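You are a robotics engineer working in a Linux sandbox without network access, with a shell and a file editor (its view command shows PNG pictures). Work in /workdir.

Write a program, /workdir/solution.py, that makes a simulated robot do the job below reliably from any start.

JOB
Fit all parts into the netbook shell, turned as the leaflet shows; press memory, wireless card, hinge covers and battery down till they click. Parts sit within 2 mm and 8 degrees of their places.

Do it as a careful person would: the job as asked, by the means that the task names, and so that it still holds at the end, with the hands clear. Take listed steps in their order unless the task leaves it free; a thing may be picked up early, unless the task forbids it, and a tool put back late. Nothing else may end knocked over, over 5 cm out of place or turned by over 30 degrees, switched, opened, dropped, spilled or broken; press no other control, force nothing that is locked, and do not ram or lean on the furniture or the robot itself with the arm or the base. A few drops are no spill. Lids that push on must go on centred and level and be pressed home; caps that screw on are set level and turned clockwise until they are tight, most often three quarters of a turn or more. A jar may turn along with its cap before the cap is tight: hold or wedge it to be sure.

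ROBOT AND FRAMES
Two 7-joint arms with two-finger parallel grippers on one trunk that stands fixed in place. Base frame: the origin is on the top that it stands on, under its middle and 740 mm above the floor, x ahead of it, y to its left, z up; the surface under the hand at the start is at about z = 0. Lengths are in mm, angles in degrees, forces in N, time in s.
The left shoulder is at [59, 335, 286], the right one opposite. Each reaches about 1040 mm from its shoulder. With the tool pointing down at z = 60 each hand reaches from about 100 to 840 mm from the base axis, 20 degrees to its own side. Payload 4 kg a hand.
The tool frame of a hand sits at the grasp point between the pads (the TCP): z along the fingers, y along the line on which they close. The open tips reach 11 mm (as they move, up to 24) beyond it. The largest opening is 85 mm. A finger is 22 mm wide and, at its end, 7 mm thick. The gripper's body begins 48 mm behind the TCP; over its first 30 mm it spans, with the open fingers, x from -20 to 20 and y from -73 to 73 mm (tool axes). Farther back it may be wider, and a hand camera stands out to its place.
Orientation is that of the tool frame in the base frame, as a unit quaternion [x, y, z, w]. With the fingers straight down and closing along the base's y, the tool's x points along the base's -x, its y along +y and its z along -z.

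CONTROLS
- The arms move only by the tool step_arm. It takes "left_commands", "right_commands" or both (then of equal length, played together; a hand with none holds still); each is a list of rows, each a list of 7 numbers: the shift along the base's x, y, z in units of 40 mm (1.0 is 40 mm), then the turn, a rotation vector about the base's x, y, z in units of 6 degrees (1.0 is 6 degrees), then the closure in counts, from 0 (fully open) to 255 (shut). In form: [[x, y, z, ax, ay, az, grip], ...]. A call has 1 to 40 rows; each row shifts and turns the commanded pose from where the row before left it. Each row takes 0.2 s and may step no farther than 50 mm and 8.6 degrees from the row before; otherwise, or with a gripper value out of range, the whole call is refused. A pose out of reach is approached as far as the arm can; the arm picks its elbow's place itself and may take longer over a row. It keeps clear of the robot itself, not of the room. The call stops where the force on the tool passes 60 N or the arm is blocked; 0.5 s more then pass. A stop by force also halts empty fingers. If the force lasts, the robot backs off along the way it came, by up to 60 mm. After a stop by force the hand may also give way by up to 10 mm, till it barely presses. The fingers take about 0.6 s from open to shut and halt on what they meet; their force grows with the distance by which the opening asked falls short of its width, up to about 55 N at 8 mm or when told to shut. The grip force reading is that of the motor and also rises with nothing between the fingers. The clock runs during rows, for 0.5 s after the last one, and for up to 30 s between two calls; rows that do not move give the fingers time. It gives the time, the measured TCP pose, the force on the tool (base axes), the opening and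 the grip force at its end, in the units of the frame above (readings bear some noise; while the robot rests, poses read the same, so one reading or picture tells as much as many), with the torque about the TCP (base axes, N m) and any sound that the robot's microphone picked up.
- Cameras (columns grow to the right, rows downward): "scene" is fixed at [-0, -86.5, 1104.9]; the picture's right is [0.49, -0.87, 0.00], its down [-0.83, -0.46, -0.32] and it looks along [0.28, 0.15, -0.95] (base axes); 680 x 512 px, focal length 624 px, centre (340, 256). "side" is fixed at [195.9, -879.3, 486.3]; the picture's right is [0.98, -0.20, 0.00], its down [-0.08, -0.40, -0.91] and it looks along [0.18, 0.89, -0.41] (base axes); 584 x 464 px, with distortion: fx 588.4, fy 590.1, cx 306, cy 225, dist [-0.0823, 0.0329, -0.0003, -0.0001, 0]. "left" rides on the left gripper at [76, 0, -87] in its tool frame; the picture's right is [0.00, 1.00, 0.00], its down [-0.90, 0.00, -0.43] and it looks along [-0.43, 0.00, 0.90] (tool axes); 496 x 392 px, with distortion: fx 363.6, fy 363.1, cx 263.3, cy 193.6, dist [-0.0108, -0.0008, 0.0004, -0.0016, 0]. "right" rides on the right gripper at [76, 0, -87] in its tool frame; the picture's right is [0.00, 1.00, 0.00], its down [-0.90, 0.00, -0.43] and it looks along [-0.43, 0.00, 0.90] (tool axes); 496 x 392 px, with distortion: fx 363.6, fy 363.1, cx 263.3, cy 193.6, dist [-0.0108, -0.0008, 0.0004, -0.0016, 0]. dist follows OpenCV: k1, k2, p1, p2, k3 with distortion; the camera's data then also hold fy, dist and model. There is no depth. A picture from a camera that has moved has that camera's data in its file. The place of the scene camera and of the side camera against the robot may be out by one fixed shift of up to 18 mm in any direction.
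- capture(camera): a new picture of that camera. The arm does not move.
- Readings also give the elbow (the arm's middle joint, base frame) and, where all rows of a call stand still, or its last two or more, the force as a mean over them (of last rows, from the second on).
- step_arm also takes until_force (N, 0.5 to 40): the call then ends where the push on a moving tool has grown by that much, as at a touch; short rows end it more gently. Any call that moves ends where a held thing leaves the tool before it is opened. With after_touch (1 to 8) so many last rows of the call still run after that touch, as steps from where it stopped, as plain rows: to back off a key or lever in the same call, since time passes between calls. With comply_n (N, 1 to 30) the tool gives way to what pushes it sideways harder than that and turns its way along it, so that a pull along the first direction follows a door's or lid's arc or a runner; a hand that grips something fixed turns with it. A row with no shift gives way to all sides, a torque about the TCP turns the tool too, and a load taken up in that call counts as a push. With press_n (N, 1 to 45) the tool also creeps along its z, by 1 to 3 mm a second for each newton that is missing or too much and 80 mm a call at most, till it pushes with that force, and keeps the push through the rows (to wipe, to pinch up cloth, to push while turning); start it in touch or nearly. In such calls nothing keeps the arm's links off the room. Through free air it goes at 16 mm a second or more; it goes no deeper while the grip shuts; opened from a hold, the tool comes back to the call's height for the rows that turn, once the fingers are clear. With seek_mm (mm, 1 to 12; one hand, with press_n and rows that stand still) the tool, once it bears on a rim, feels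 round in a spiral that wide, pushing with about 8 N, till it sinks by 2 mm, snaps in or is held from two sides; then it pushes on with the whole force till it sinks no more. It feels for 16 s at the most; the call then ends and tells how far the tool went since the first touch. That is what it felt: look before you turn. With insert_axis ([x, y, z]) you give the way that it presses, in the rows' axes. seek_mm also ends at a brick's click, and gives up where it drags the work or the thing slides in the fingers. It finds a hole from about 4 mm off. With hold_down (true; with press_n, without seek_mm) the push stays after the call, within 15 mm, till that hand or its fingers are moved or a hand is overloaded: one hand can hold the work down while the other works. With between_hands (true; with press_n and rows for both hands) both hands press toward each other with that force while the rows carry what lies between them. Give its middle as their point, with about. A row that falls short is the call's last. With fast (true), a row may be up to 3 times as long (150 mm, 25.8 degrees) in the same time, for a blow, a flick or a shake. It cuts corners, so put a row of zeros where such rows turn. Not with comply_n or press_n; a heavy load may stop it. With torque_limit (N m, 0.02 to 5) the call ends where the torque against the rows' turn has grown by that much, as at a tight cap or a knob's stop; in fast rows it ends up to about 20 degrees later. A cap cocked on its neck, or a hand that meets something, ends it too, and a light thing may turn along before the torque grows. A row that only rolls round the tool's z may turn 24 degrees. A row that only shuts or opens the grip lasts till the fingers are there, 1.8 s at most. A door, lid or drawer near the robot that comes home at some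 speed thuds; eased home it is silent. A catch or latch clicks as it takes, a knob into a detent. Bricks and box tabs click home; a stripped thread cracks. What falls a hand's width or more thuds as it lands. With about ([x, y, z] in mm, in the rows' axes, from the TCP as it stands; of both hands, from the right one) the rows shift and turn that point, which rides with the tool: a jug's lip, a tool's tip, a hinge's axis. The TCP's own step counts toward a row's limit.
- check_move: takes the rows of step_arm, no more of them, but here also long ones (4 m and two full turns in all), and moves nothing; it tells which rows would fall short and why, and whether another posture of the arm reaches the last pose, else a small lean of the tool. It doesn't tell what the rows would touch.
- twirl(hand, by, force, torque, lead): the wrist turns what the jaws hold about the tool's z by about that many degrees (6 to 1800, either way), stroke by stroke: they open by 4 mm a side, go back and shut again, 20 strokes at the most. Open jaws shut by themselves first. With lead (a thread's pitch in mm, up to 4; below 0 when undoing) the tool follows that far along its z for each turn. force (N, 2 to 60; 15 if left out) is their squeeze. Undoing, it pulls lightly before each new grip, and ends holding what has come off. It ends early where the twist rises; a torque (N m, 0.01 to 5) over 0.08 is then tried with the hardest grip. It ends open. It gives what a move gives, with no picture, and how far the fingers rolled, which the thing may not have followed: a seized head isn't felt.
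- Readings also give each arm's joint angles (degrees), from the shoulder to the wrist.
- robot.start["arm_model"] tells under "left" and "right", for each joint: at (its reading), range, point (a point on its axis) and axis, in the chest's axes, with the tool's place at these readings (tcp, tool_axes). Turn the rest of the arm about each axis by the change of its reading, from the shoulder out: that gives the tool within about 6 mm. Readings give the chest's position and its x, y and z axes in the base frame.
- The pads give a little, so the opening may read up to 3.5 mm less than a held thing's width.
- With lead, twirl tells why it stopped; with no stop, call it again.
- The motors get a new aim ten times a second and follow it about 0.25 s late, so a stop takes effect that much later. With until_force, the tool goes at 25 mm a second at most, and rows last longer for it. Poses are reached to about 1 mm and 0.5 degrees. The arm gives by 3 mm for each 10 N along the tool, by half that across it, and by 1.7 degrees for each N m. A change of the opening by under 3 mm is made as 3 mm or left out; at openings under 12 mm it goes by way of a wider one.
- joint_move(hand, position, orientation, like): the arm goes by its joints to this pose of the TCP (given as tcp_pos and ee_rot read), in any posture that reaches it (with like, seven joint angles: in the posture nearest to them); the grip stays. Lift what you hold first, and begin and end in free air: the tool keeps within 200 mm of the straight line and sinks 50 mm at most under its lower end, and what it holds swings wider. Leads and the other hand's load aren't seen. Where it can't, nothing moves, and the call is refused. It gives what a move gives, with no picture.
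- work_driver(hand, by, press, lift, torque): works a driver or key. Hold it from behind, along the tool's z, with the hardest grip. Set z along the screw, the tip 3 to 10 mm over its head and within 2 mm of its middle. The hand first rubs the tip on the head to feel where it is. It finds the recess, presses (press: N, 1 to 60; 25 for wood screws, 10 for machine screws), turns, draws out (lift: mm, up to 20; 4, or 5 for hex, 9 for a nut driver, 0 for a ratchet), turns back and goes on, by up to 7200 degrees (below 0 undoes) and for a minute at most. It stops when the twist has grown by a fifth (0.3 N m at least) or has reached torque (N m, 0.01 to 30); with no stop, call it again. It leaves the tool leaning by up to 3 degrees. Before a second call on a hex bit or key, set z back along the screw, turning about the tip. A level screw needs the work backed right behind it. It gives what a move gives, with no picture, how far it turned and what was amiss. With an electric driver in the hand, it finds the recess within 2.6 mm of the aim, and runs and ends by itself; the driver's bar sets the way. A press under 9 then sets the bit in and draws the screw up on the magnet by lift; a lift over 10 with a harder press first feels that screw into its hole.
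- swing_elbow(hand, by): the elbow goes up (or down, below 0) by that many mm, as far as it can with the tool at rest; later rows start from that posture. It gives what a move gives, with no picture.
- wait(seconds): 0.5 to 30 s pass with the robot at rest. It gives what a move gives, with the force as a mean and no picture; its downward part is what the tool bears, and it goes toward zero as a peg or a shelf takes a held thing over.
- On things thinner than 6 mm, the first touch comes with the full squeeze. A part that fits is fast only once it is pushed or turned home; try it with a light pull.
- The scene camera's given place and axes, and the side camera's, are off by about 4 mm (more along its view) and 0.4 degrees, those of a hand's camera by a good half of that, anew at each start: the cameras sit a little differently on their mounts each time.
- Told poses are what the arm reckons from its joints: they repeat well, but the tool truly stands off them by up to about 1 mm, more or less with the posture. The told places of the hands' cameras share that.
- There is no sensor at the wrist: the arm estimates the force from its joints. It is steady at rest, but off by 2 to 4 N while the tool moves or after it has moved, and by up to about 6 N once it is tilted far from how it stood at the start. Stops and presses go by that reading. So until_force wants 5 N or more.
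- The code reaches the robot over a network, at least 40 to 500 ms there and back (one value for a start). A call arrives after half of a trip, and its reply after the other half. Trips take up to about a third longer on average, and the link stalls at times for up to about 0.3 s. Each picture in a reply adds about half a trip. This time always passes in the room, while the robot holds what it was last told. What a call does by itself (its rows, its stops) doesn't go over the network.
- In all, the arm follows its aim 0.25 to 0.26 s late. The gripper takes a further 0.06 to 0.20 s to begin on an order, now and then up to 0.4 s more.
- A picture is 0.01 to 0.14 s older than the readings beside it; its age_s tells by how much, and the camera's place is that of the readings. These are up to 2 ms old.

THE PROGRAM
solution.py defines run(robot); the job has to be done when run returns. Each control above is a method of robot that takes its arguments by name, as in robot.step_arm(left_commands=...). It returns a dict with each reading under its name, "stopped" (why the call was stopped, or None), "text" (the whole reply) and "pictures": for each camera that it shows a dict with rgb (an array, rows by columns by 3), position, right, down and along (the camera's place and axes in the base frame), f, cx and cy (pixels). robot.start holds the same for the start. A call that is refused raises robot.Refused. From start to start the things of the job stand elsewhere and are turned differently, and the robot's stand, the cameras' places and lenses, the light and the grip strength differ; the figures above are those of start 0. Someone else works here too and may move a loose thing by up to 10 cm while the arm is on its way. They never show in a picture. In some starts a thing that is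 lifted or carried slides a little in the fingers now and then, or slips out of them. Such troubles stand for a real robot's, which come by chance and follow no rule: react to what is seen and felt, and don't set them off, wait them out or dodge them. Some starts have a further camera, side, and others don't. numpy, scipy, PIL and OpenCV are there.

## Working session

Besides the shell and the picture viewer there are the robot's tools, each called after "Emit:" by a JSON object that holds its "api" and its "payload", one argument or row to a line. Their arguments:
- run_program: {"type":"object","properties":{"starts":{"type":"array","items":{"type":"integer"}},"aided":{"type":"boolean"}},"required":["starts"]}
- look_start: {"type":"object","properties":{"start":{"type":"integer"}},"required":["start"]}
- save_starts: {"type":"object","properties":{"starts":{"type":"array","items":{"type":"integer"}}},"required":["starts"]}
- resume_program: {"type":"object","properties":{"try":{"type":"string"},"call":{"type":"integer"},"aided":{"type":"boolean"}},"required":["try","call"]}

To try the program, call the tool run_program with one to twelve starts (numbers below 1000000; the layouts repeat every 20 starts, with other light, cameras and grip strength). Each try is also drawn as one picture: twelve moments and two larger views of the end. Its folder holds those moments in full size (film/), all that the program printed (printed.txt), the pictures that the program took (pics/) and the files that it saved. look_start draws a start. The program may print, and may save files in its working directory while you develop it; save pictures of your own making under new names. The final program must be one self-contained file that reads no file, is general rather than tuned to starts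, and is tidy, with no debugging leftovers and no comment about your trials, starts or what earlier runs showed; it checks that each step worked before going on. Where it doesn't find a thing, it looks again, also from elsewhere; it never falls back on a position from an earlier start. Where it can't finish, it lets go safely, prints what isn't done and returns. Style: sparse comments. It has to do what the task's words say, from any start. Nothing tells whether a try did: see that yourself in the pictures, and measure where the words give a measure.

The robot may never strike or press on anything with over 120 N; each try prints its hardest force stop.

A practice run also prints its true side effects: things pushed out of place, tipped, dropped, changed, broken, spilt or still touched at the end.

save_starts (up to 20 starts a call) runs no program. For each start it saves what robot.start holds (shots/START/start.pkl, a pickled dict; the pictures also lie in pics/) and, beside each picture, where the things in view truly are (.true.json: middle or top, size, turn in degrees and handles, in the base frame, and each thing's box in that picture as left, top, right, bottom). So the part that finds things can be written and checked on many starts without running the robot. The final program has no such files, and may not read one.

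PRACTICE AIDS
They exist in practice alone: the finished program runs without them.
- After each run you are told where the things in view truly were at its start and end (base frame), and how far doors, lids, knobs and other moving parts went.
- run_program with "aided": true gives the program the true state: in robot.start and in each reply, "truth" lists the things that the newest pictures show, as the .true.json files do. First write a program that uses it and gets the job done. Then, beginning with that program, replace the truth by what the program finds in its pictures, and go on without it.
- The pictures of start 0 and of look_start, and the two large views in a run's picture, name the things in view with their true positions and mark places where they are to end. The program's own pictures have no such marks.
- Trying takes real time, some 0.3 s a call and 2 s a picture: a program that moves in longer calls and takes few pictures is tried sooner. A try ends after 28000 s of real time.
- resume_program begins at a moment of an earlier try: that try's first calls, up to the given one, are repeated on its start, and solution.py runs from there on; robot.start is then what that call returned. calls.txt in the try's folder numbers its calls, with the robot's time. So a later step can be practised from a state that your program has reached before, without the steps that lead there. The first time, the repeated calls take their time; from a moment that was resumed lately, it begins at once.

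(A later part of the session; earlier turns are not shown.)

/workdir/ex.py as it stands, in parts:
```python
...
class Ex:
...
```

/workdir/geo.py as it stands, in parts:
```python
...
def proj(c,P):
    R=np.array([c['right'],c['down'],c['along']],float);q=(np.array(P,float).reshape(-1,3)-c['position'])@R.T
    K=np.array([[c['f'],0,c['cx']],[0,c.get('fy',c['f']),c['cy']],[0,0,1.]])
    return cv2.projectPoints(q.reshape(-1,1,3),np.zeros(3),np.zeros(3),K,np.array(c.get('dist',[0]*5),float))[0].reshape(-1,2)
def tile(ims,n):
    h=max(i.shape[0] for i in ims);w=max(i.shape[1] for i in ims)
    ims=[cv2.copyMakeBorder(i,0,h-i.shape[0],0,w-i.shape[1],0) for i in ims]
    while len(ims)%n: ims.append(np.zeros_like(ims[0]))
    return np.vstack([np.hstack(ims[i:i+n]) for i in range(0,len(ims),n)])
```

View /workdir/v/a.png

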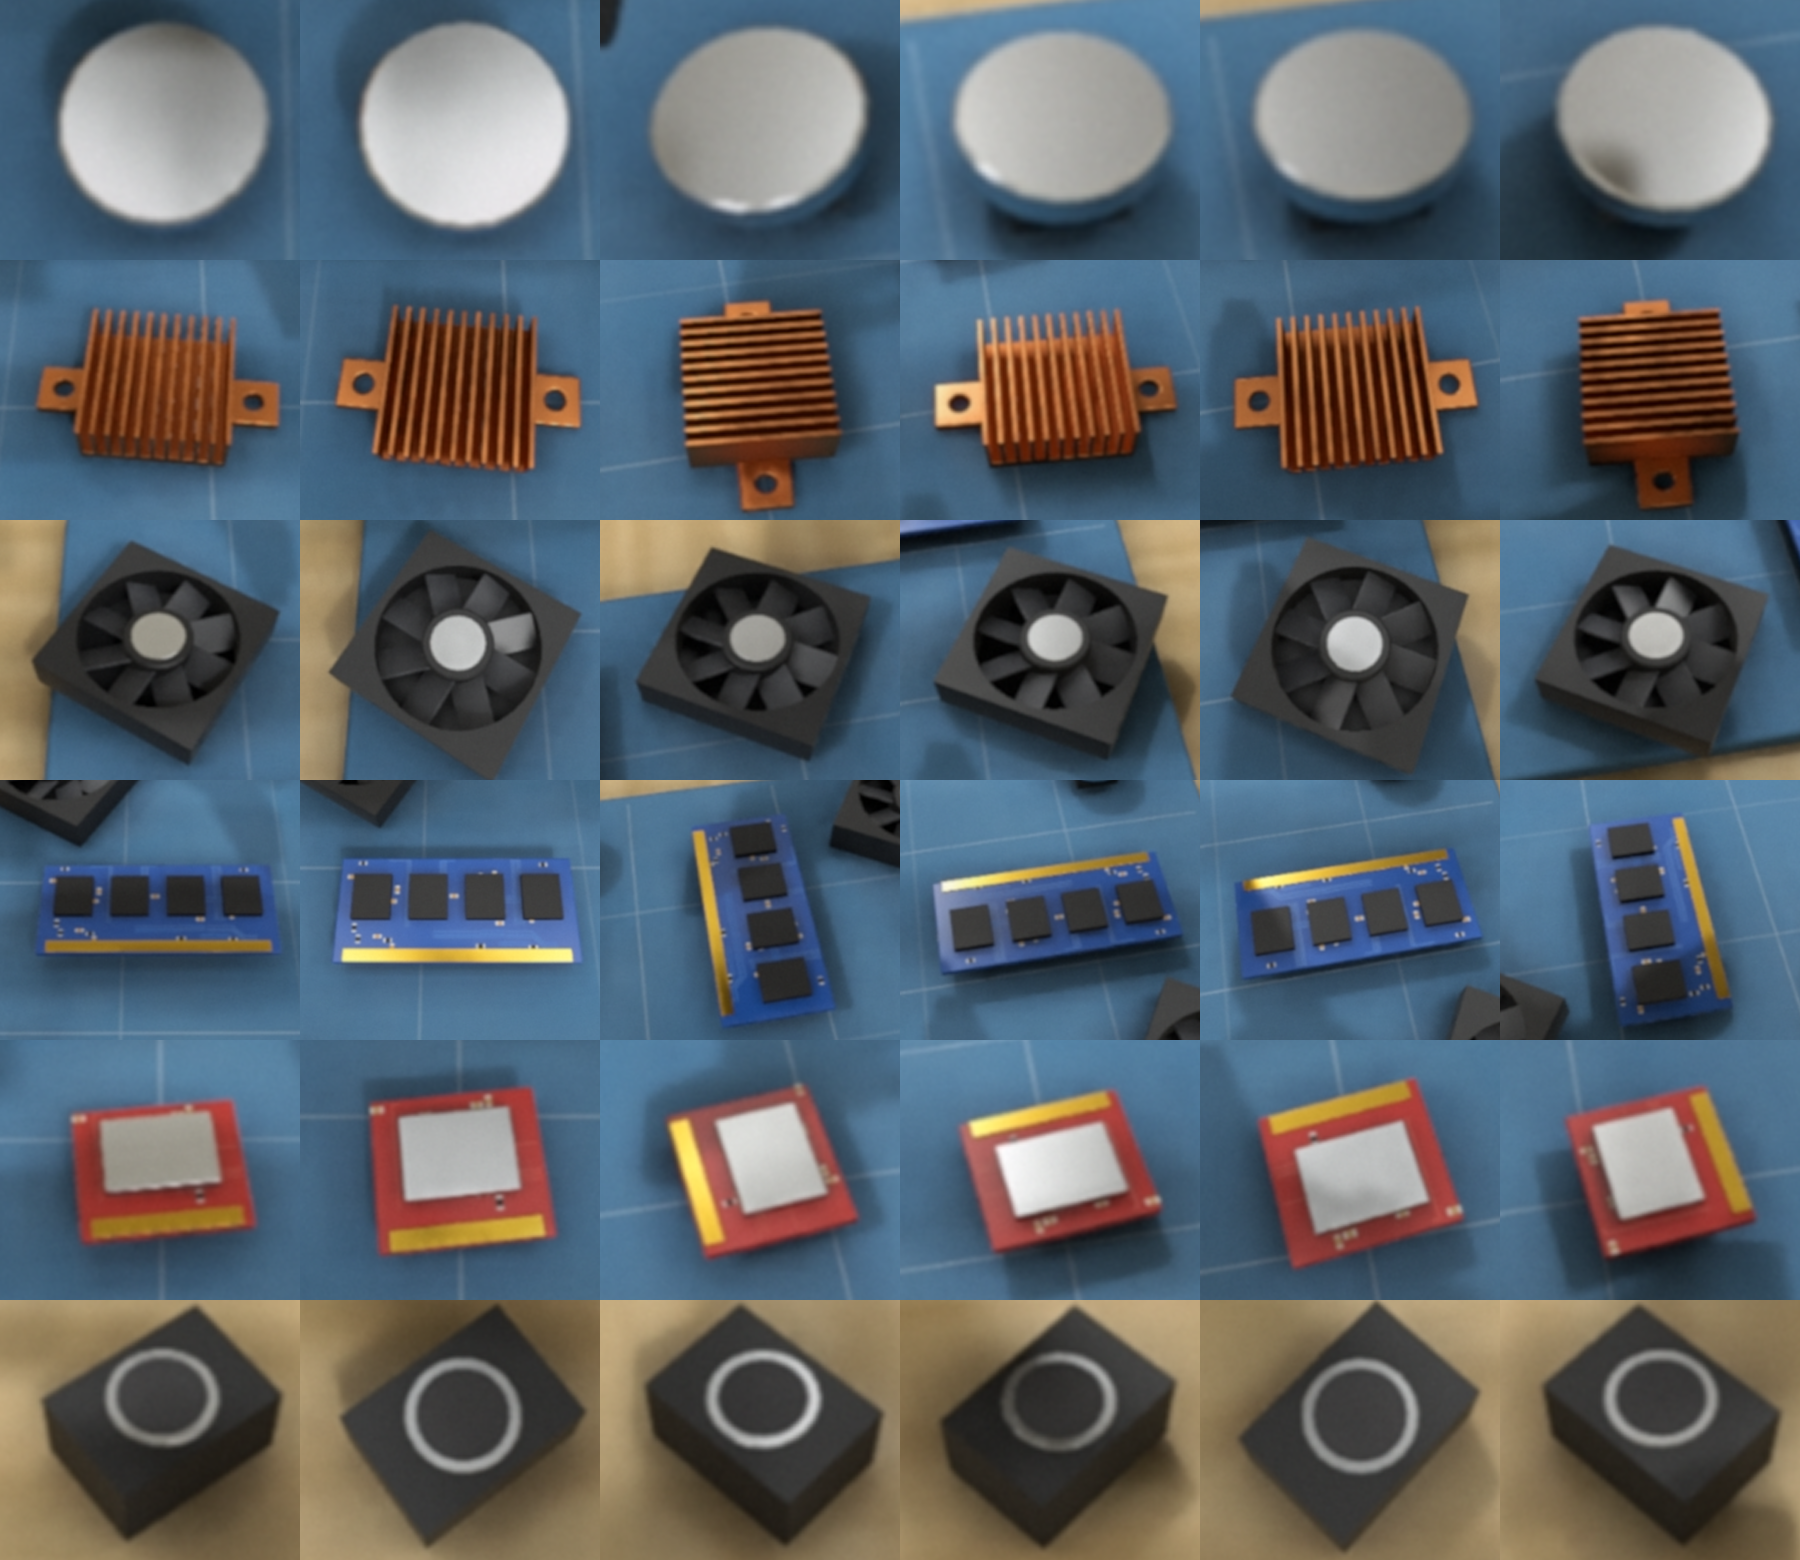

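View /workdir/v/b.png

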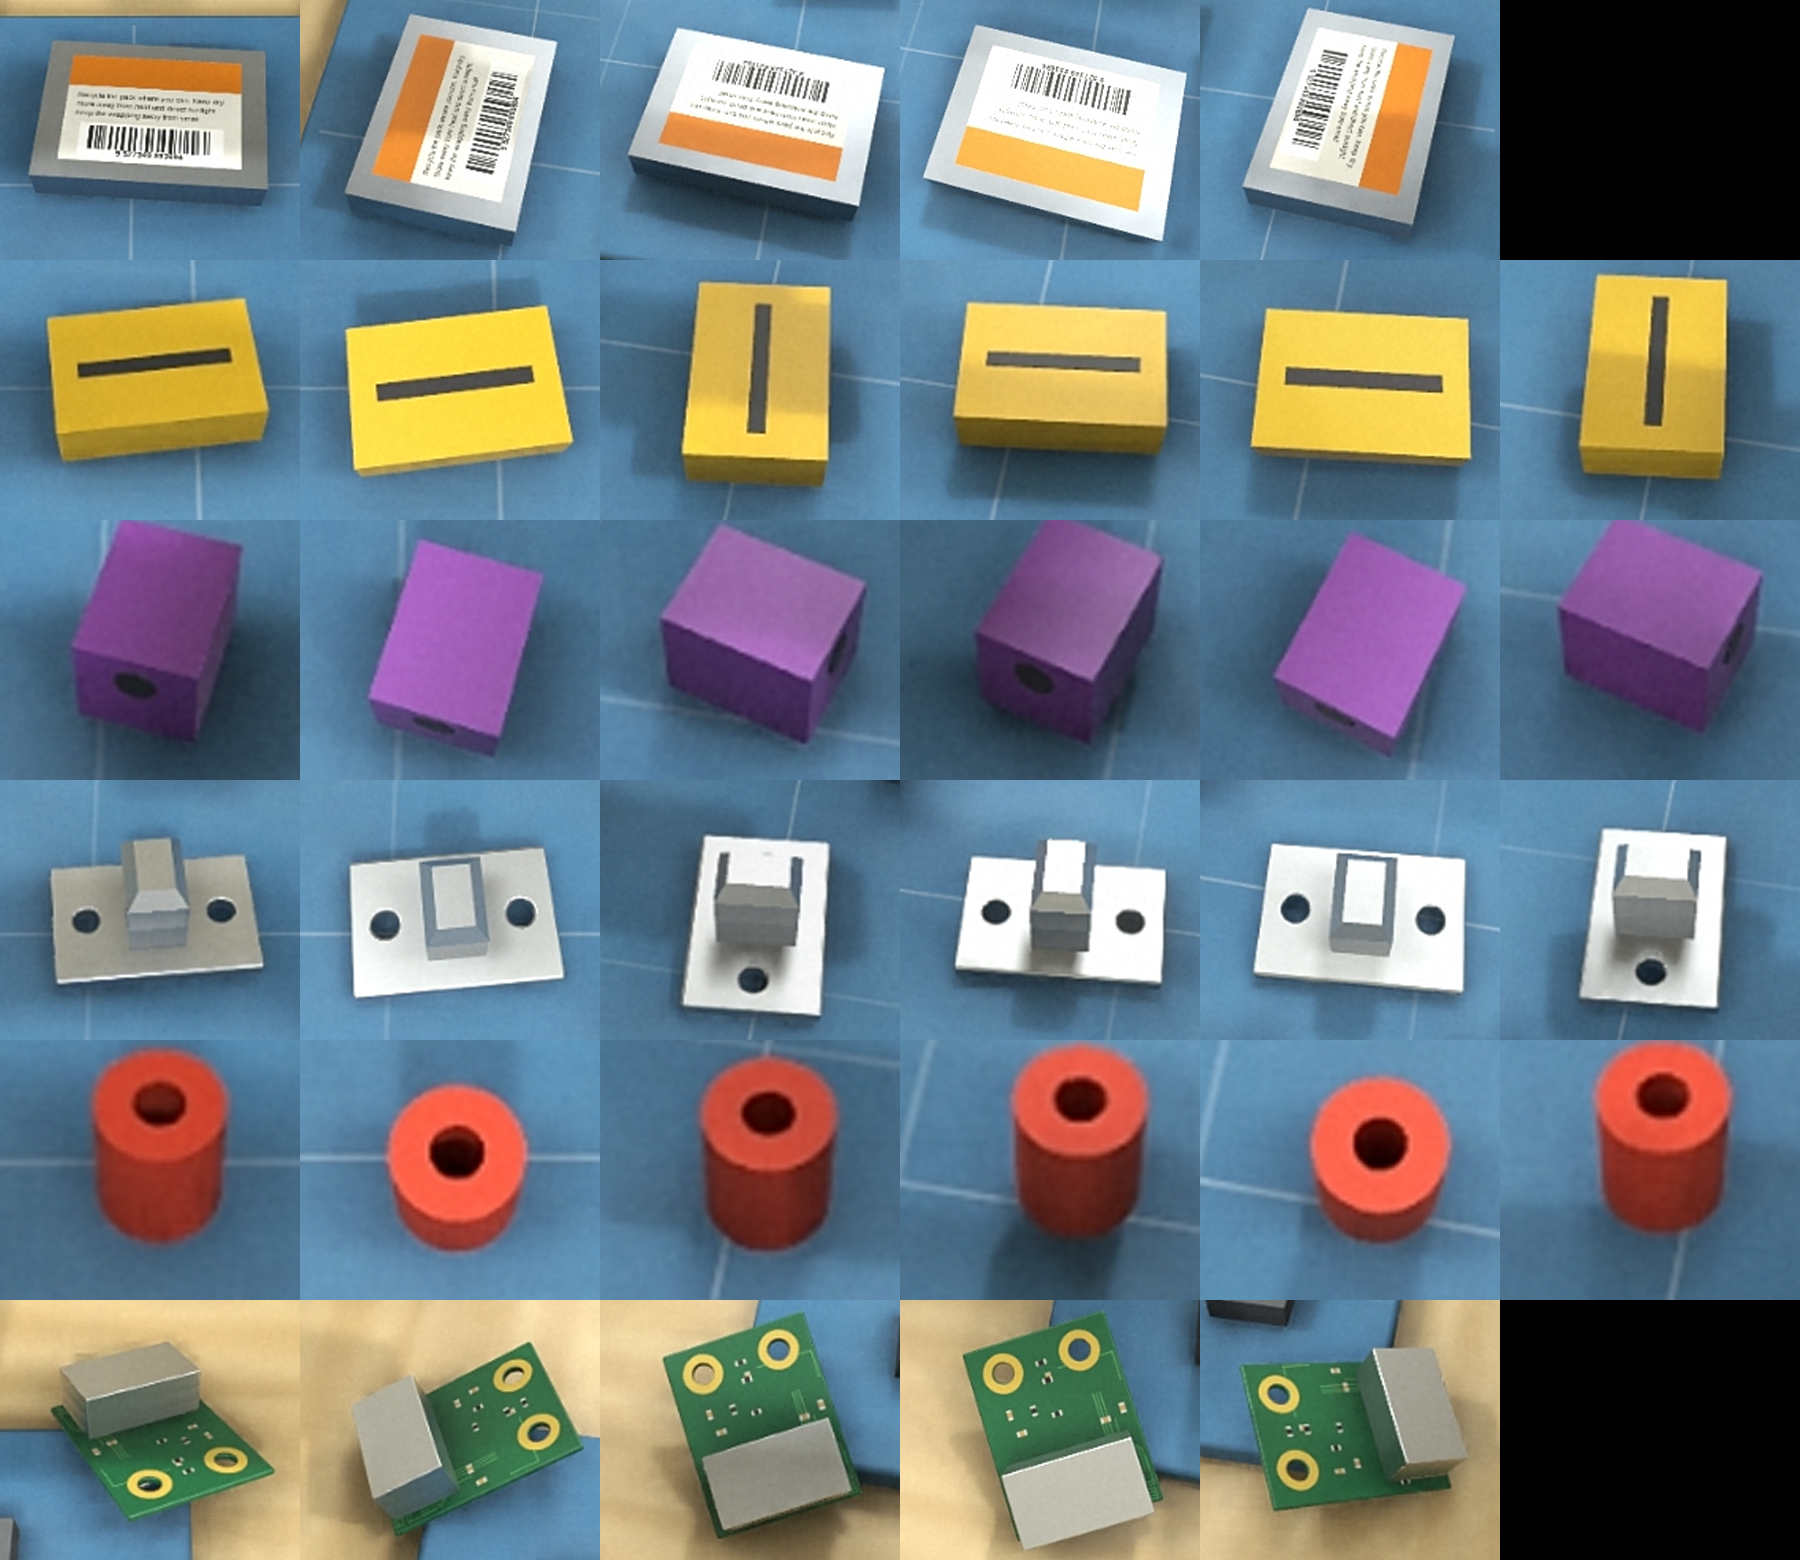

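```bash
cd /workdir
cat >> geo.py <<'E'
def ortho(c,T,x0,x1,y0,y1,z,s,grid=10):
    xs=np.arange(x0,x1,1/s)+.5/s;ys=np.arange(y1,y0,-1/s)-.5/s
    X,Y=np.meshgrid(xs,ys);P=np.c_[X.ravel(),Y.ravel(),np.full(X.size,z)]@T[:3,:3].T+T[:3,3]
    uv=proj(c,P).reshape(*X.shape,2).astype(np.float32)
    im=cv2.remap(np.ascontiguousarray(c['rgb'][:,:,::-1]),uv[...,0],uv[...,1],cv2.INTER_CUBIC)
    if grid:
        for x in np.arange(np.ceil(x0/grid)*grid,x1,grid):
            for y in np.arange(np.ceil(y0/grid)*grid,y1,grid):
                cv2.circle(im,(int((x-x0)*s),int((y1-y)*s)),1,(255,0,255),-1)
            cv2.putText(im,'%d'%x,(int((x-x0)*s)-10,12),0,.4,(0,255,255))
        for y in np.arange(np.ceil(y0/grid)*grid,y1,grid): cv2.putText(im,'%d'%y,(0,int((y1-y)*s)+4),0,.4,(0,255,255))
    return im
def pose(x,y,z,yaw):
    T=np.eye(4);a=np.radians(yaw);T[:2,:2]=[[np.cos(a),-np.sin(a)],[np.sin(a),np.cos(a)]];T[:3,3]=x,y,z;return T
E
python3 -c "
import pickle,cv2,numpy as np
from geo import *
S=[s for s in pickle.load(open('runs/003_start0/shots.pkl','rb')) if s['tag']=='shell']
T=pose(361,-4.5,8,-90)
cv2.imwrite('v/a.png',ortho(S[1],T,-140,140,-100,100,5,6))
S=[s for s in pickle.load(open('runs/004_start18/shots.pkl','rb')) if s['tag']=='board']
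T=pose(469,255,15,-90)
cv2.imwrite('v/b.png',np.hstack([ortho(S[1],T,-75,15,-48,48,2,10),ortho(S[0],T,-5,75,-48,48,2,10)]))
"
```

```text
(no output)
```

View /workdir/v/a.png

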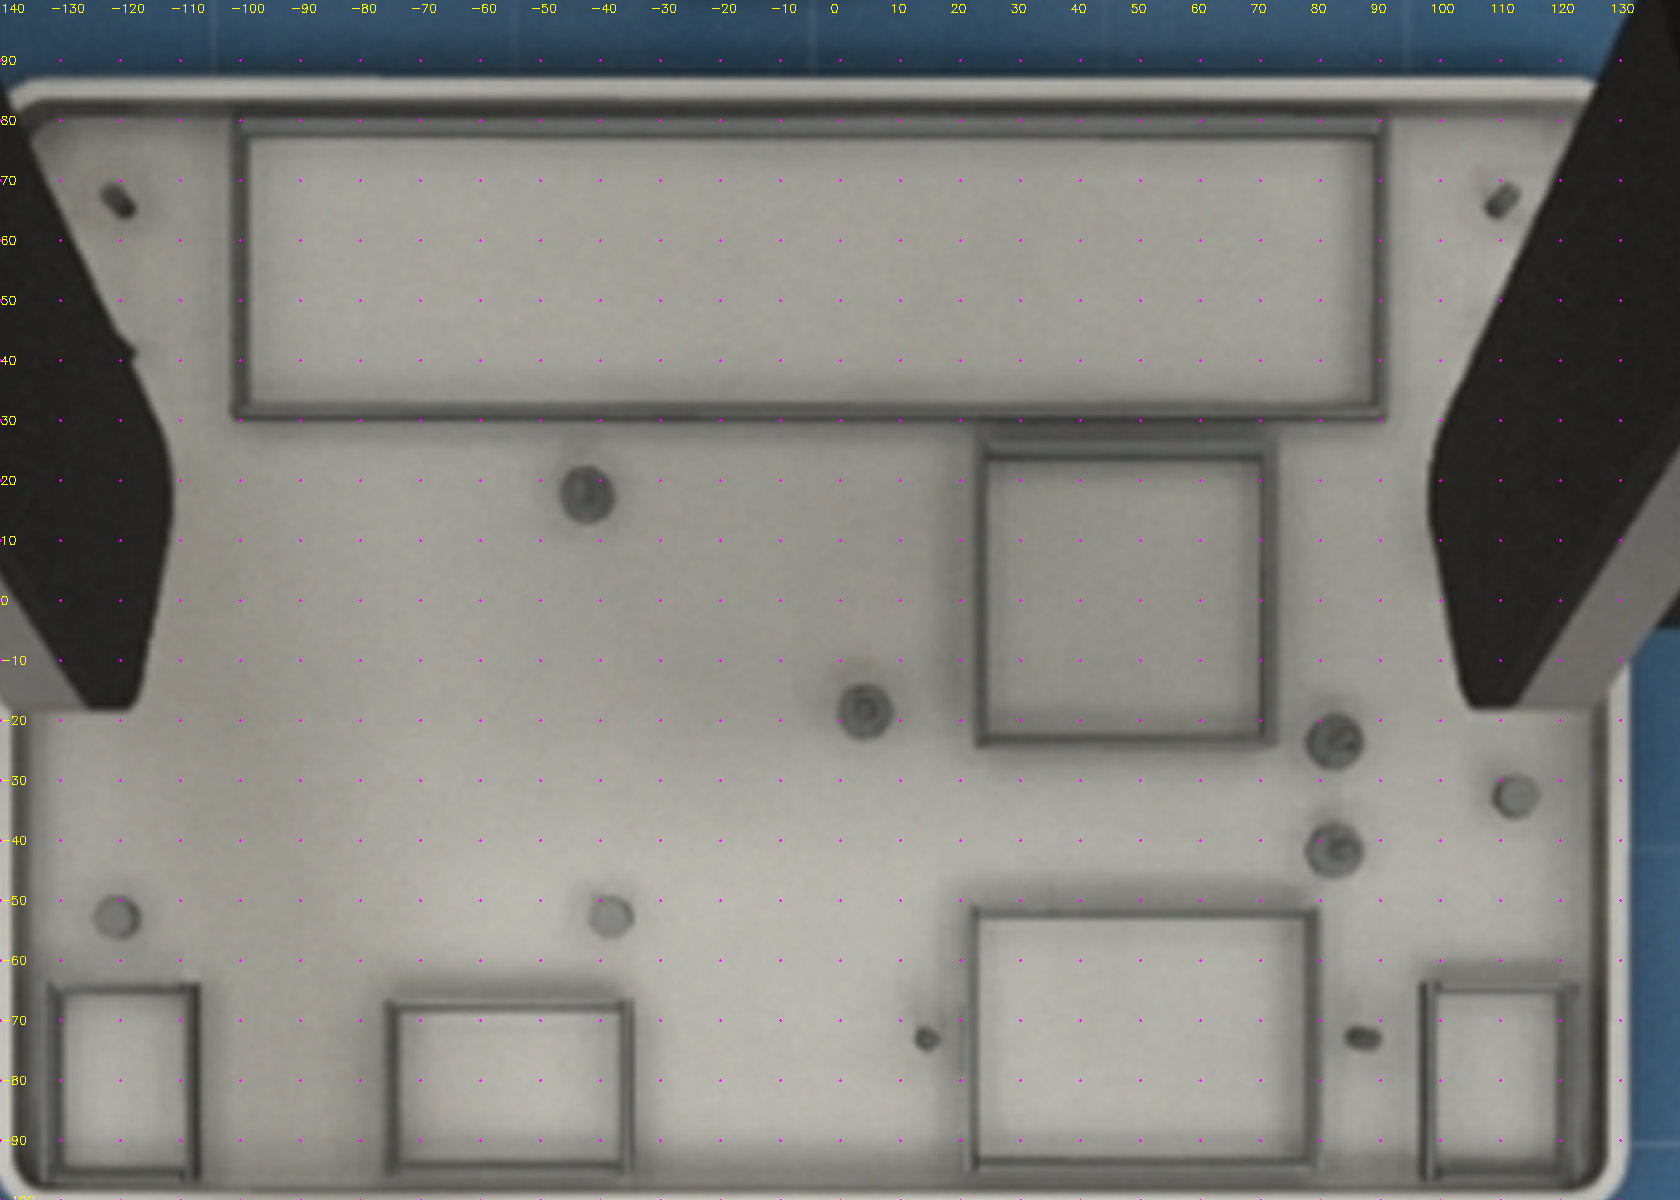

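View /workdir/v/b.png

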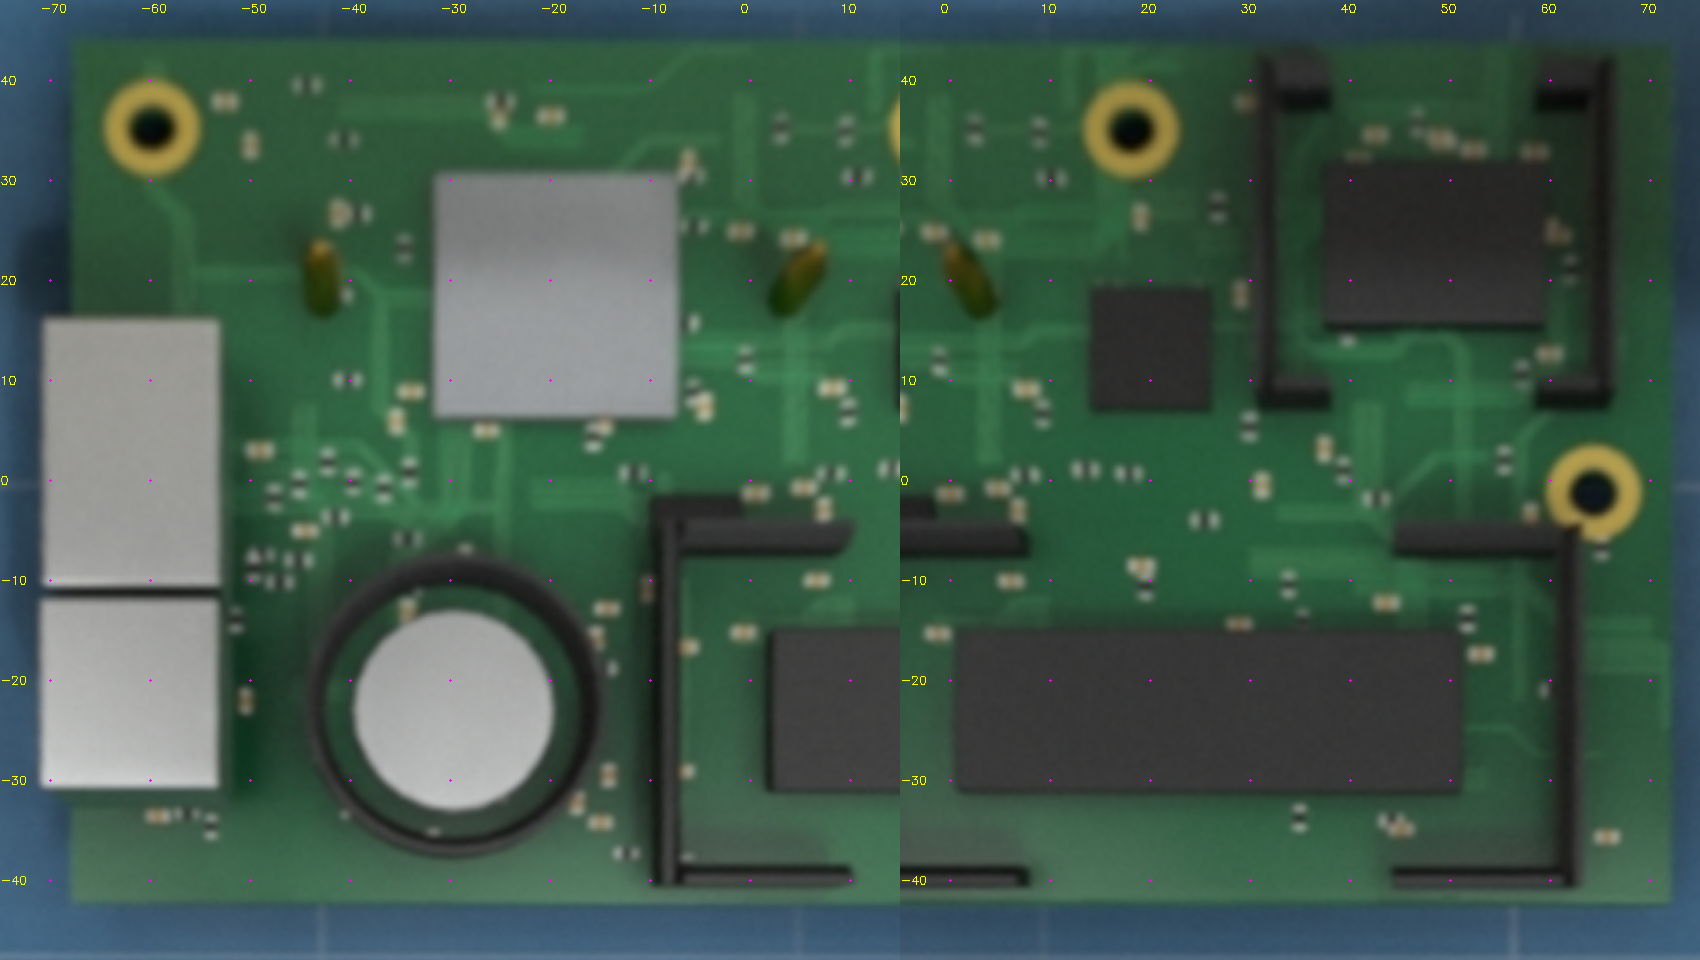

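```bash
mkdir -p /workdir/src; cd /workdir; cat > src/a_base.py <<'E'
"""Fits the parts into the netbook shell, in the leaflet's order, guided by the hand cameras."""
import itertools
import math

import cv2
import numpy as np
from scipy import ndimage
from scipy.spatial import ConvexHull
from scipy.spatial.transform import Rotation


# ---------------------------------------------------------------- frames (mm, degrees)

UP = np.array([0.0, 0.0, 1.0])
DOWN = np.diag([-1.0, 1.0, -1.0])


def norm(v):
    return float(np.linalg.norm(v))


def unit(v):
    v = np.asarray(v, float)
    return v / np.maximum(np.linalg.norm(v, axis=-1, keepdims=True), 1e-12)


def turn(vector):
    return cv2.Rodrigues(np.radians(np.asarray(vector, float)))[0]


def turn_of(R):
    return Rotation.from_matrix(R).as_rotvec(degrees=True)


def rz(angle):
    return turn([0, 0, angle])


def frame(R=None, p=(0, 0, 0)):
    T = np.eye(4)
    if R is not None:
        T[:3, :3] = R
    T[:3, 3] = p
    return T


def flat(x, y, z=0.0, yaw=0.0):
    return frame(rz(yaw), (x, y, z))


def inv(T):
    return frame(T[:3, :3].T, -T[:3, :3].T @ T[:3, 3])


def apply(T, points):
    return np.asarray(points, float) @ T[:3, :3].T + T[:3, 3]


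def shifted(T, d):
    return frame(T[:3, :3], T[:3, 3] + d)


def raised(T, height):
    return shifted(T, UP * height)


def nudged(T, twist):
    """T after a small shift and turn that are given in its own axes."""
    return T @ frame(turn(twist[3:]), twist[:3])


def twist_between(A, B):
    D = inv(A) @ B
    return np.r_[D[:3, 3], turn_of(D[:3, :3])]


def yaw_of(T):
    return math.degrees(math.atan2(T[1, 0] - T[0, 1], T[0, 0] + T[1, 1]))


def tilt_of(T):
    return math.degrees(math.acos(np.clip(T[2, 2], -1, 1)))


def wrap(angle, period=360.0):
    return (angle + period / 2) % period - period / 2


def turn_onto(a, b):
    """The least turn that takes direction a to direction b."""
    axis = np.cross(a, b)
    if norm(axis) < 1e-9 and np.dot(a, b) < 0:
        return turn(180 * unit(np.cross(a, np.roll(a, 1) + [0.1, 0.2, 0.3])))
    return turn(unit(axis) * math.degrees(math.atan2(norm(axis), np.dot(a, b))))


# ---------------------------------------------------------------- shapes made of convex solids

class Solid:
    def __init__(self, points, stuff, mark=False):
        self.points = np.asarray(points, float)
        self.stuff = stuff
        self.mark = mark

    def moved(self, T):
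        return Solid(apply(T, self.points), self.stuff, self.mark)


def oblong(x, y, w, d):
    return np.array([[x + i * w / 2, y + j * d / 2] for i, j in ((-1, -1), (1, -1), (1, 1), (-1, 1))])


def circle(x, y, diameter, n=16):
    a = 2 * np.pi * (np.arange(n) + 0.5) / n
    r = diameter / 2 / math.cos(math.pi / n) ** 0.7
    return np.c_[x + r * np.cos(a), y + r * np.sin(a)]


def stack(stuff, *levels):
    return Solid(np.vstack([np.c_[outline, np.full(len(outline), z)] for outline, z in levels]), stuff)


def prism(stuff, outline, z0, z1):
    return stack(stuff, (outline, z0), (outline, z1))


def box(stuff, x, y, w, d, z0, z1):
    return prism(stuff, oblong(x, y, w, d), z0, z1)


def mark(stuff, outline, z, layer=1):
    """Something printed on a top face."""
    return Solid(prism(stuff, outline, z - 0.3, z + 0.03 * layer).points, stuff, True)


class Model:
    """A rigid thing: its planes for ray casting, and points along its edges and on its faces."""

    def __init__(self, solids, spacing=2.0):
        self.solids = solids
        self.corners = np.vstack([s.points for s in solids])
        self.low, self.high = self.corners.min(0), self.corners.max(0)
        self.stuffs = np.array([STUFFS.index(s.stuff) for s in solids])
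        self.middles = np.array([(s.points.min(0) + s.points.max(0)) / 2 for s in solids])
        self.radii = np.array([np.linalg.norm(s.points - m, axis=1).max() for s, m in zip(solids, self.middles)])
        self.planes, edges, first = [], [], 0
        for solid in solids:
            hull = ConvexHull(solid.points)
            planes = hull.equations
            self.planes.append(planes[np.unique(planes.round(4), axis=0, return_index=True)[1]])
            for f, others in enumerate(hull.neighbors):
                for g in others[others > f]:
                    a, b = np.intersect1d(hull.simplices[f], hull.simplices[g])
                    facing = planes[f, :3] @ planes[g, :3]
                    on_top = min(a, b) >= len(solid.points) // 2
                    if facing < 0.9995 and (on_top or not solid.mark):
                        n = max(1, round(norm(solid.points[a] - solid.points[b]) / spacing))
                        edges += [np.r_[first + a, first + b, (k + 0.5) / n, planes[f, :3], planes[g, :3]]
                                  for k in range(n)]
            first += len(solid.points)
        edges = np.array(edges)
        self.ends, self.share = edges[:, :2].astype(int), edges[:, 2:3]
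        self.sides = edges[:, 3:].reshape(-1, 2, 3)
        a, b = self.corners[self.ends[:, 0]], self.corners[self.ends[:, 1]]
        self.edge_points, self.edge_ways = a + self.share * (b - a), unit(b - a)

    def cast(self, origin, rays):
        """Per ray: the distance to the first solid, its stuff (-1: none) and its normal there."""
        depth = np.full(len(rays), np.inf)
        stuff = np.full(len(rays), -1)
        normal = np.zeros((len(rays), 3))
        to = self.middles - origin
        near = (to ** 2).sum(1) - (rays @ to.T) ** 2 <= self.radii ** 2 + 1e-6
        for k in np.flatnonzero(near.any(0)):
            i = np.flatnonzero(near[:, k])
            planes = self.planes[k]
            slope = rays[i] @ planes[:, :3].T
            slope[np.abs(slope) < 1e-9] = 1e-9
            t = -(planes[:, :3] @ origin + planes[:, 3]) / slope
            enter = np.where(slope < 0, t, -np.inf)
            face, t_in = enter.argmax(1), enter.max(1)
            hit = (t_in < np.where(slope > 0, t, np.inf).min(1)) & (t_in > 0) & (t_in < depth[i])
            i = i[hit]
            depth[i], stuff[i], normal[i] = t_in[hit], self.stuffs[k], planes[face[hit], :3]
        return depth, stuff, normal
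E
cat > src/b_stuff.py <<'E'
STUFFS = ['black', 'white', 'grey', 'metal', 'green', 'gold', 'red', 'purple', 'yellow', 'orange', 'copper', 'blue',
          'mat', 'wood', 'hole', 'pad']
E
cat > dev.py <<'E'
import sys,glob,pickle,json,time
sys.path.insert(0,'/workdir')
from geo import tile,ortho,proj,tri,onz
for f in sorted(glob.glob('/workdir/src/*.py')):
    exec(compile(open(f).read(),f,'exec'))
np.set_printoptions(precision=2,suppress=True,linewidth=170)
def load(run): return pickle.load(open(glob.glob(f'/workdir/runs/{run:03d}_*')[0]+'/shots.pkl','rb'))
E
python3 -c "
from dev import *
S=load(3)+load(4)
for h in ('left','right'):
  X=[]
  for s in S:
    if s['hand']!=h: continue
    C=frame(np.array([s['right'],s['down'],s['along']]).T,s['position'])
    X.append(inv(frame(s['R'],s['tcp']))@C)
  X=np.array(X);print(X.mean(0).round(4).tolist(),X.std(0).max(0), np.array([twist_between(X[0],x) for x in X]).std(0))
S=[s for s in load(3) if s['tag']=='shell']
a=S[10]['rgb'][:,:,::-1]
b=S[8]['rgb'][:,:,::-1]
f=lambda im,x,y,w,h:cv2.resize(cv2.rotate(im,cv2.ROTATE_180)[y:y+h,x:x+w],None,fx=5,fy=5,interpolation=cv2.INTER_CUBIC)
cv2.imwrite('v/a.png',tile([f(a,115,130,180,130),f(b,170,20,180,130),f(b,170,130,180,130),f(a,5,0,180,170)[:650]],2))
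"
```

```text
[[-0.0001, -0.9024, -0.4309, 75.7461], [1.0, -0.0003, 0.0003, 0.2025], [-0.0004, -0.4309, 0.9024, -87.107], [0.0, 0.0, 0.0, 1.0]] [0.   0.   0.   0.61] [0.61 0.42 0.34 0.11 0.11 0.07]
[[0.0005, -0.9026, -0.4306, 75.7166], [1.0, 0.0005, -0.0, -0.085], [0.0002, -0.4306, 0.9026, -86.7511], [0.0, 0.0, 0.0, 1.0]] [0.   0.   0.   0.59] [0.58 0.6  0.31 0.13 0.11 0.08]
```

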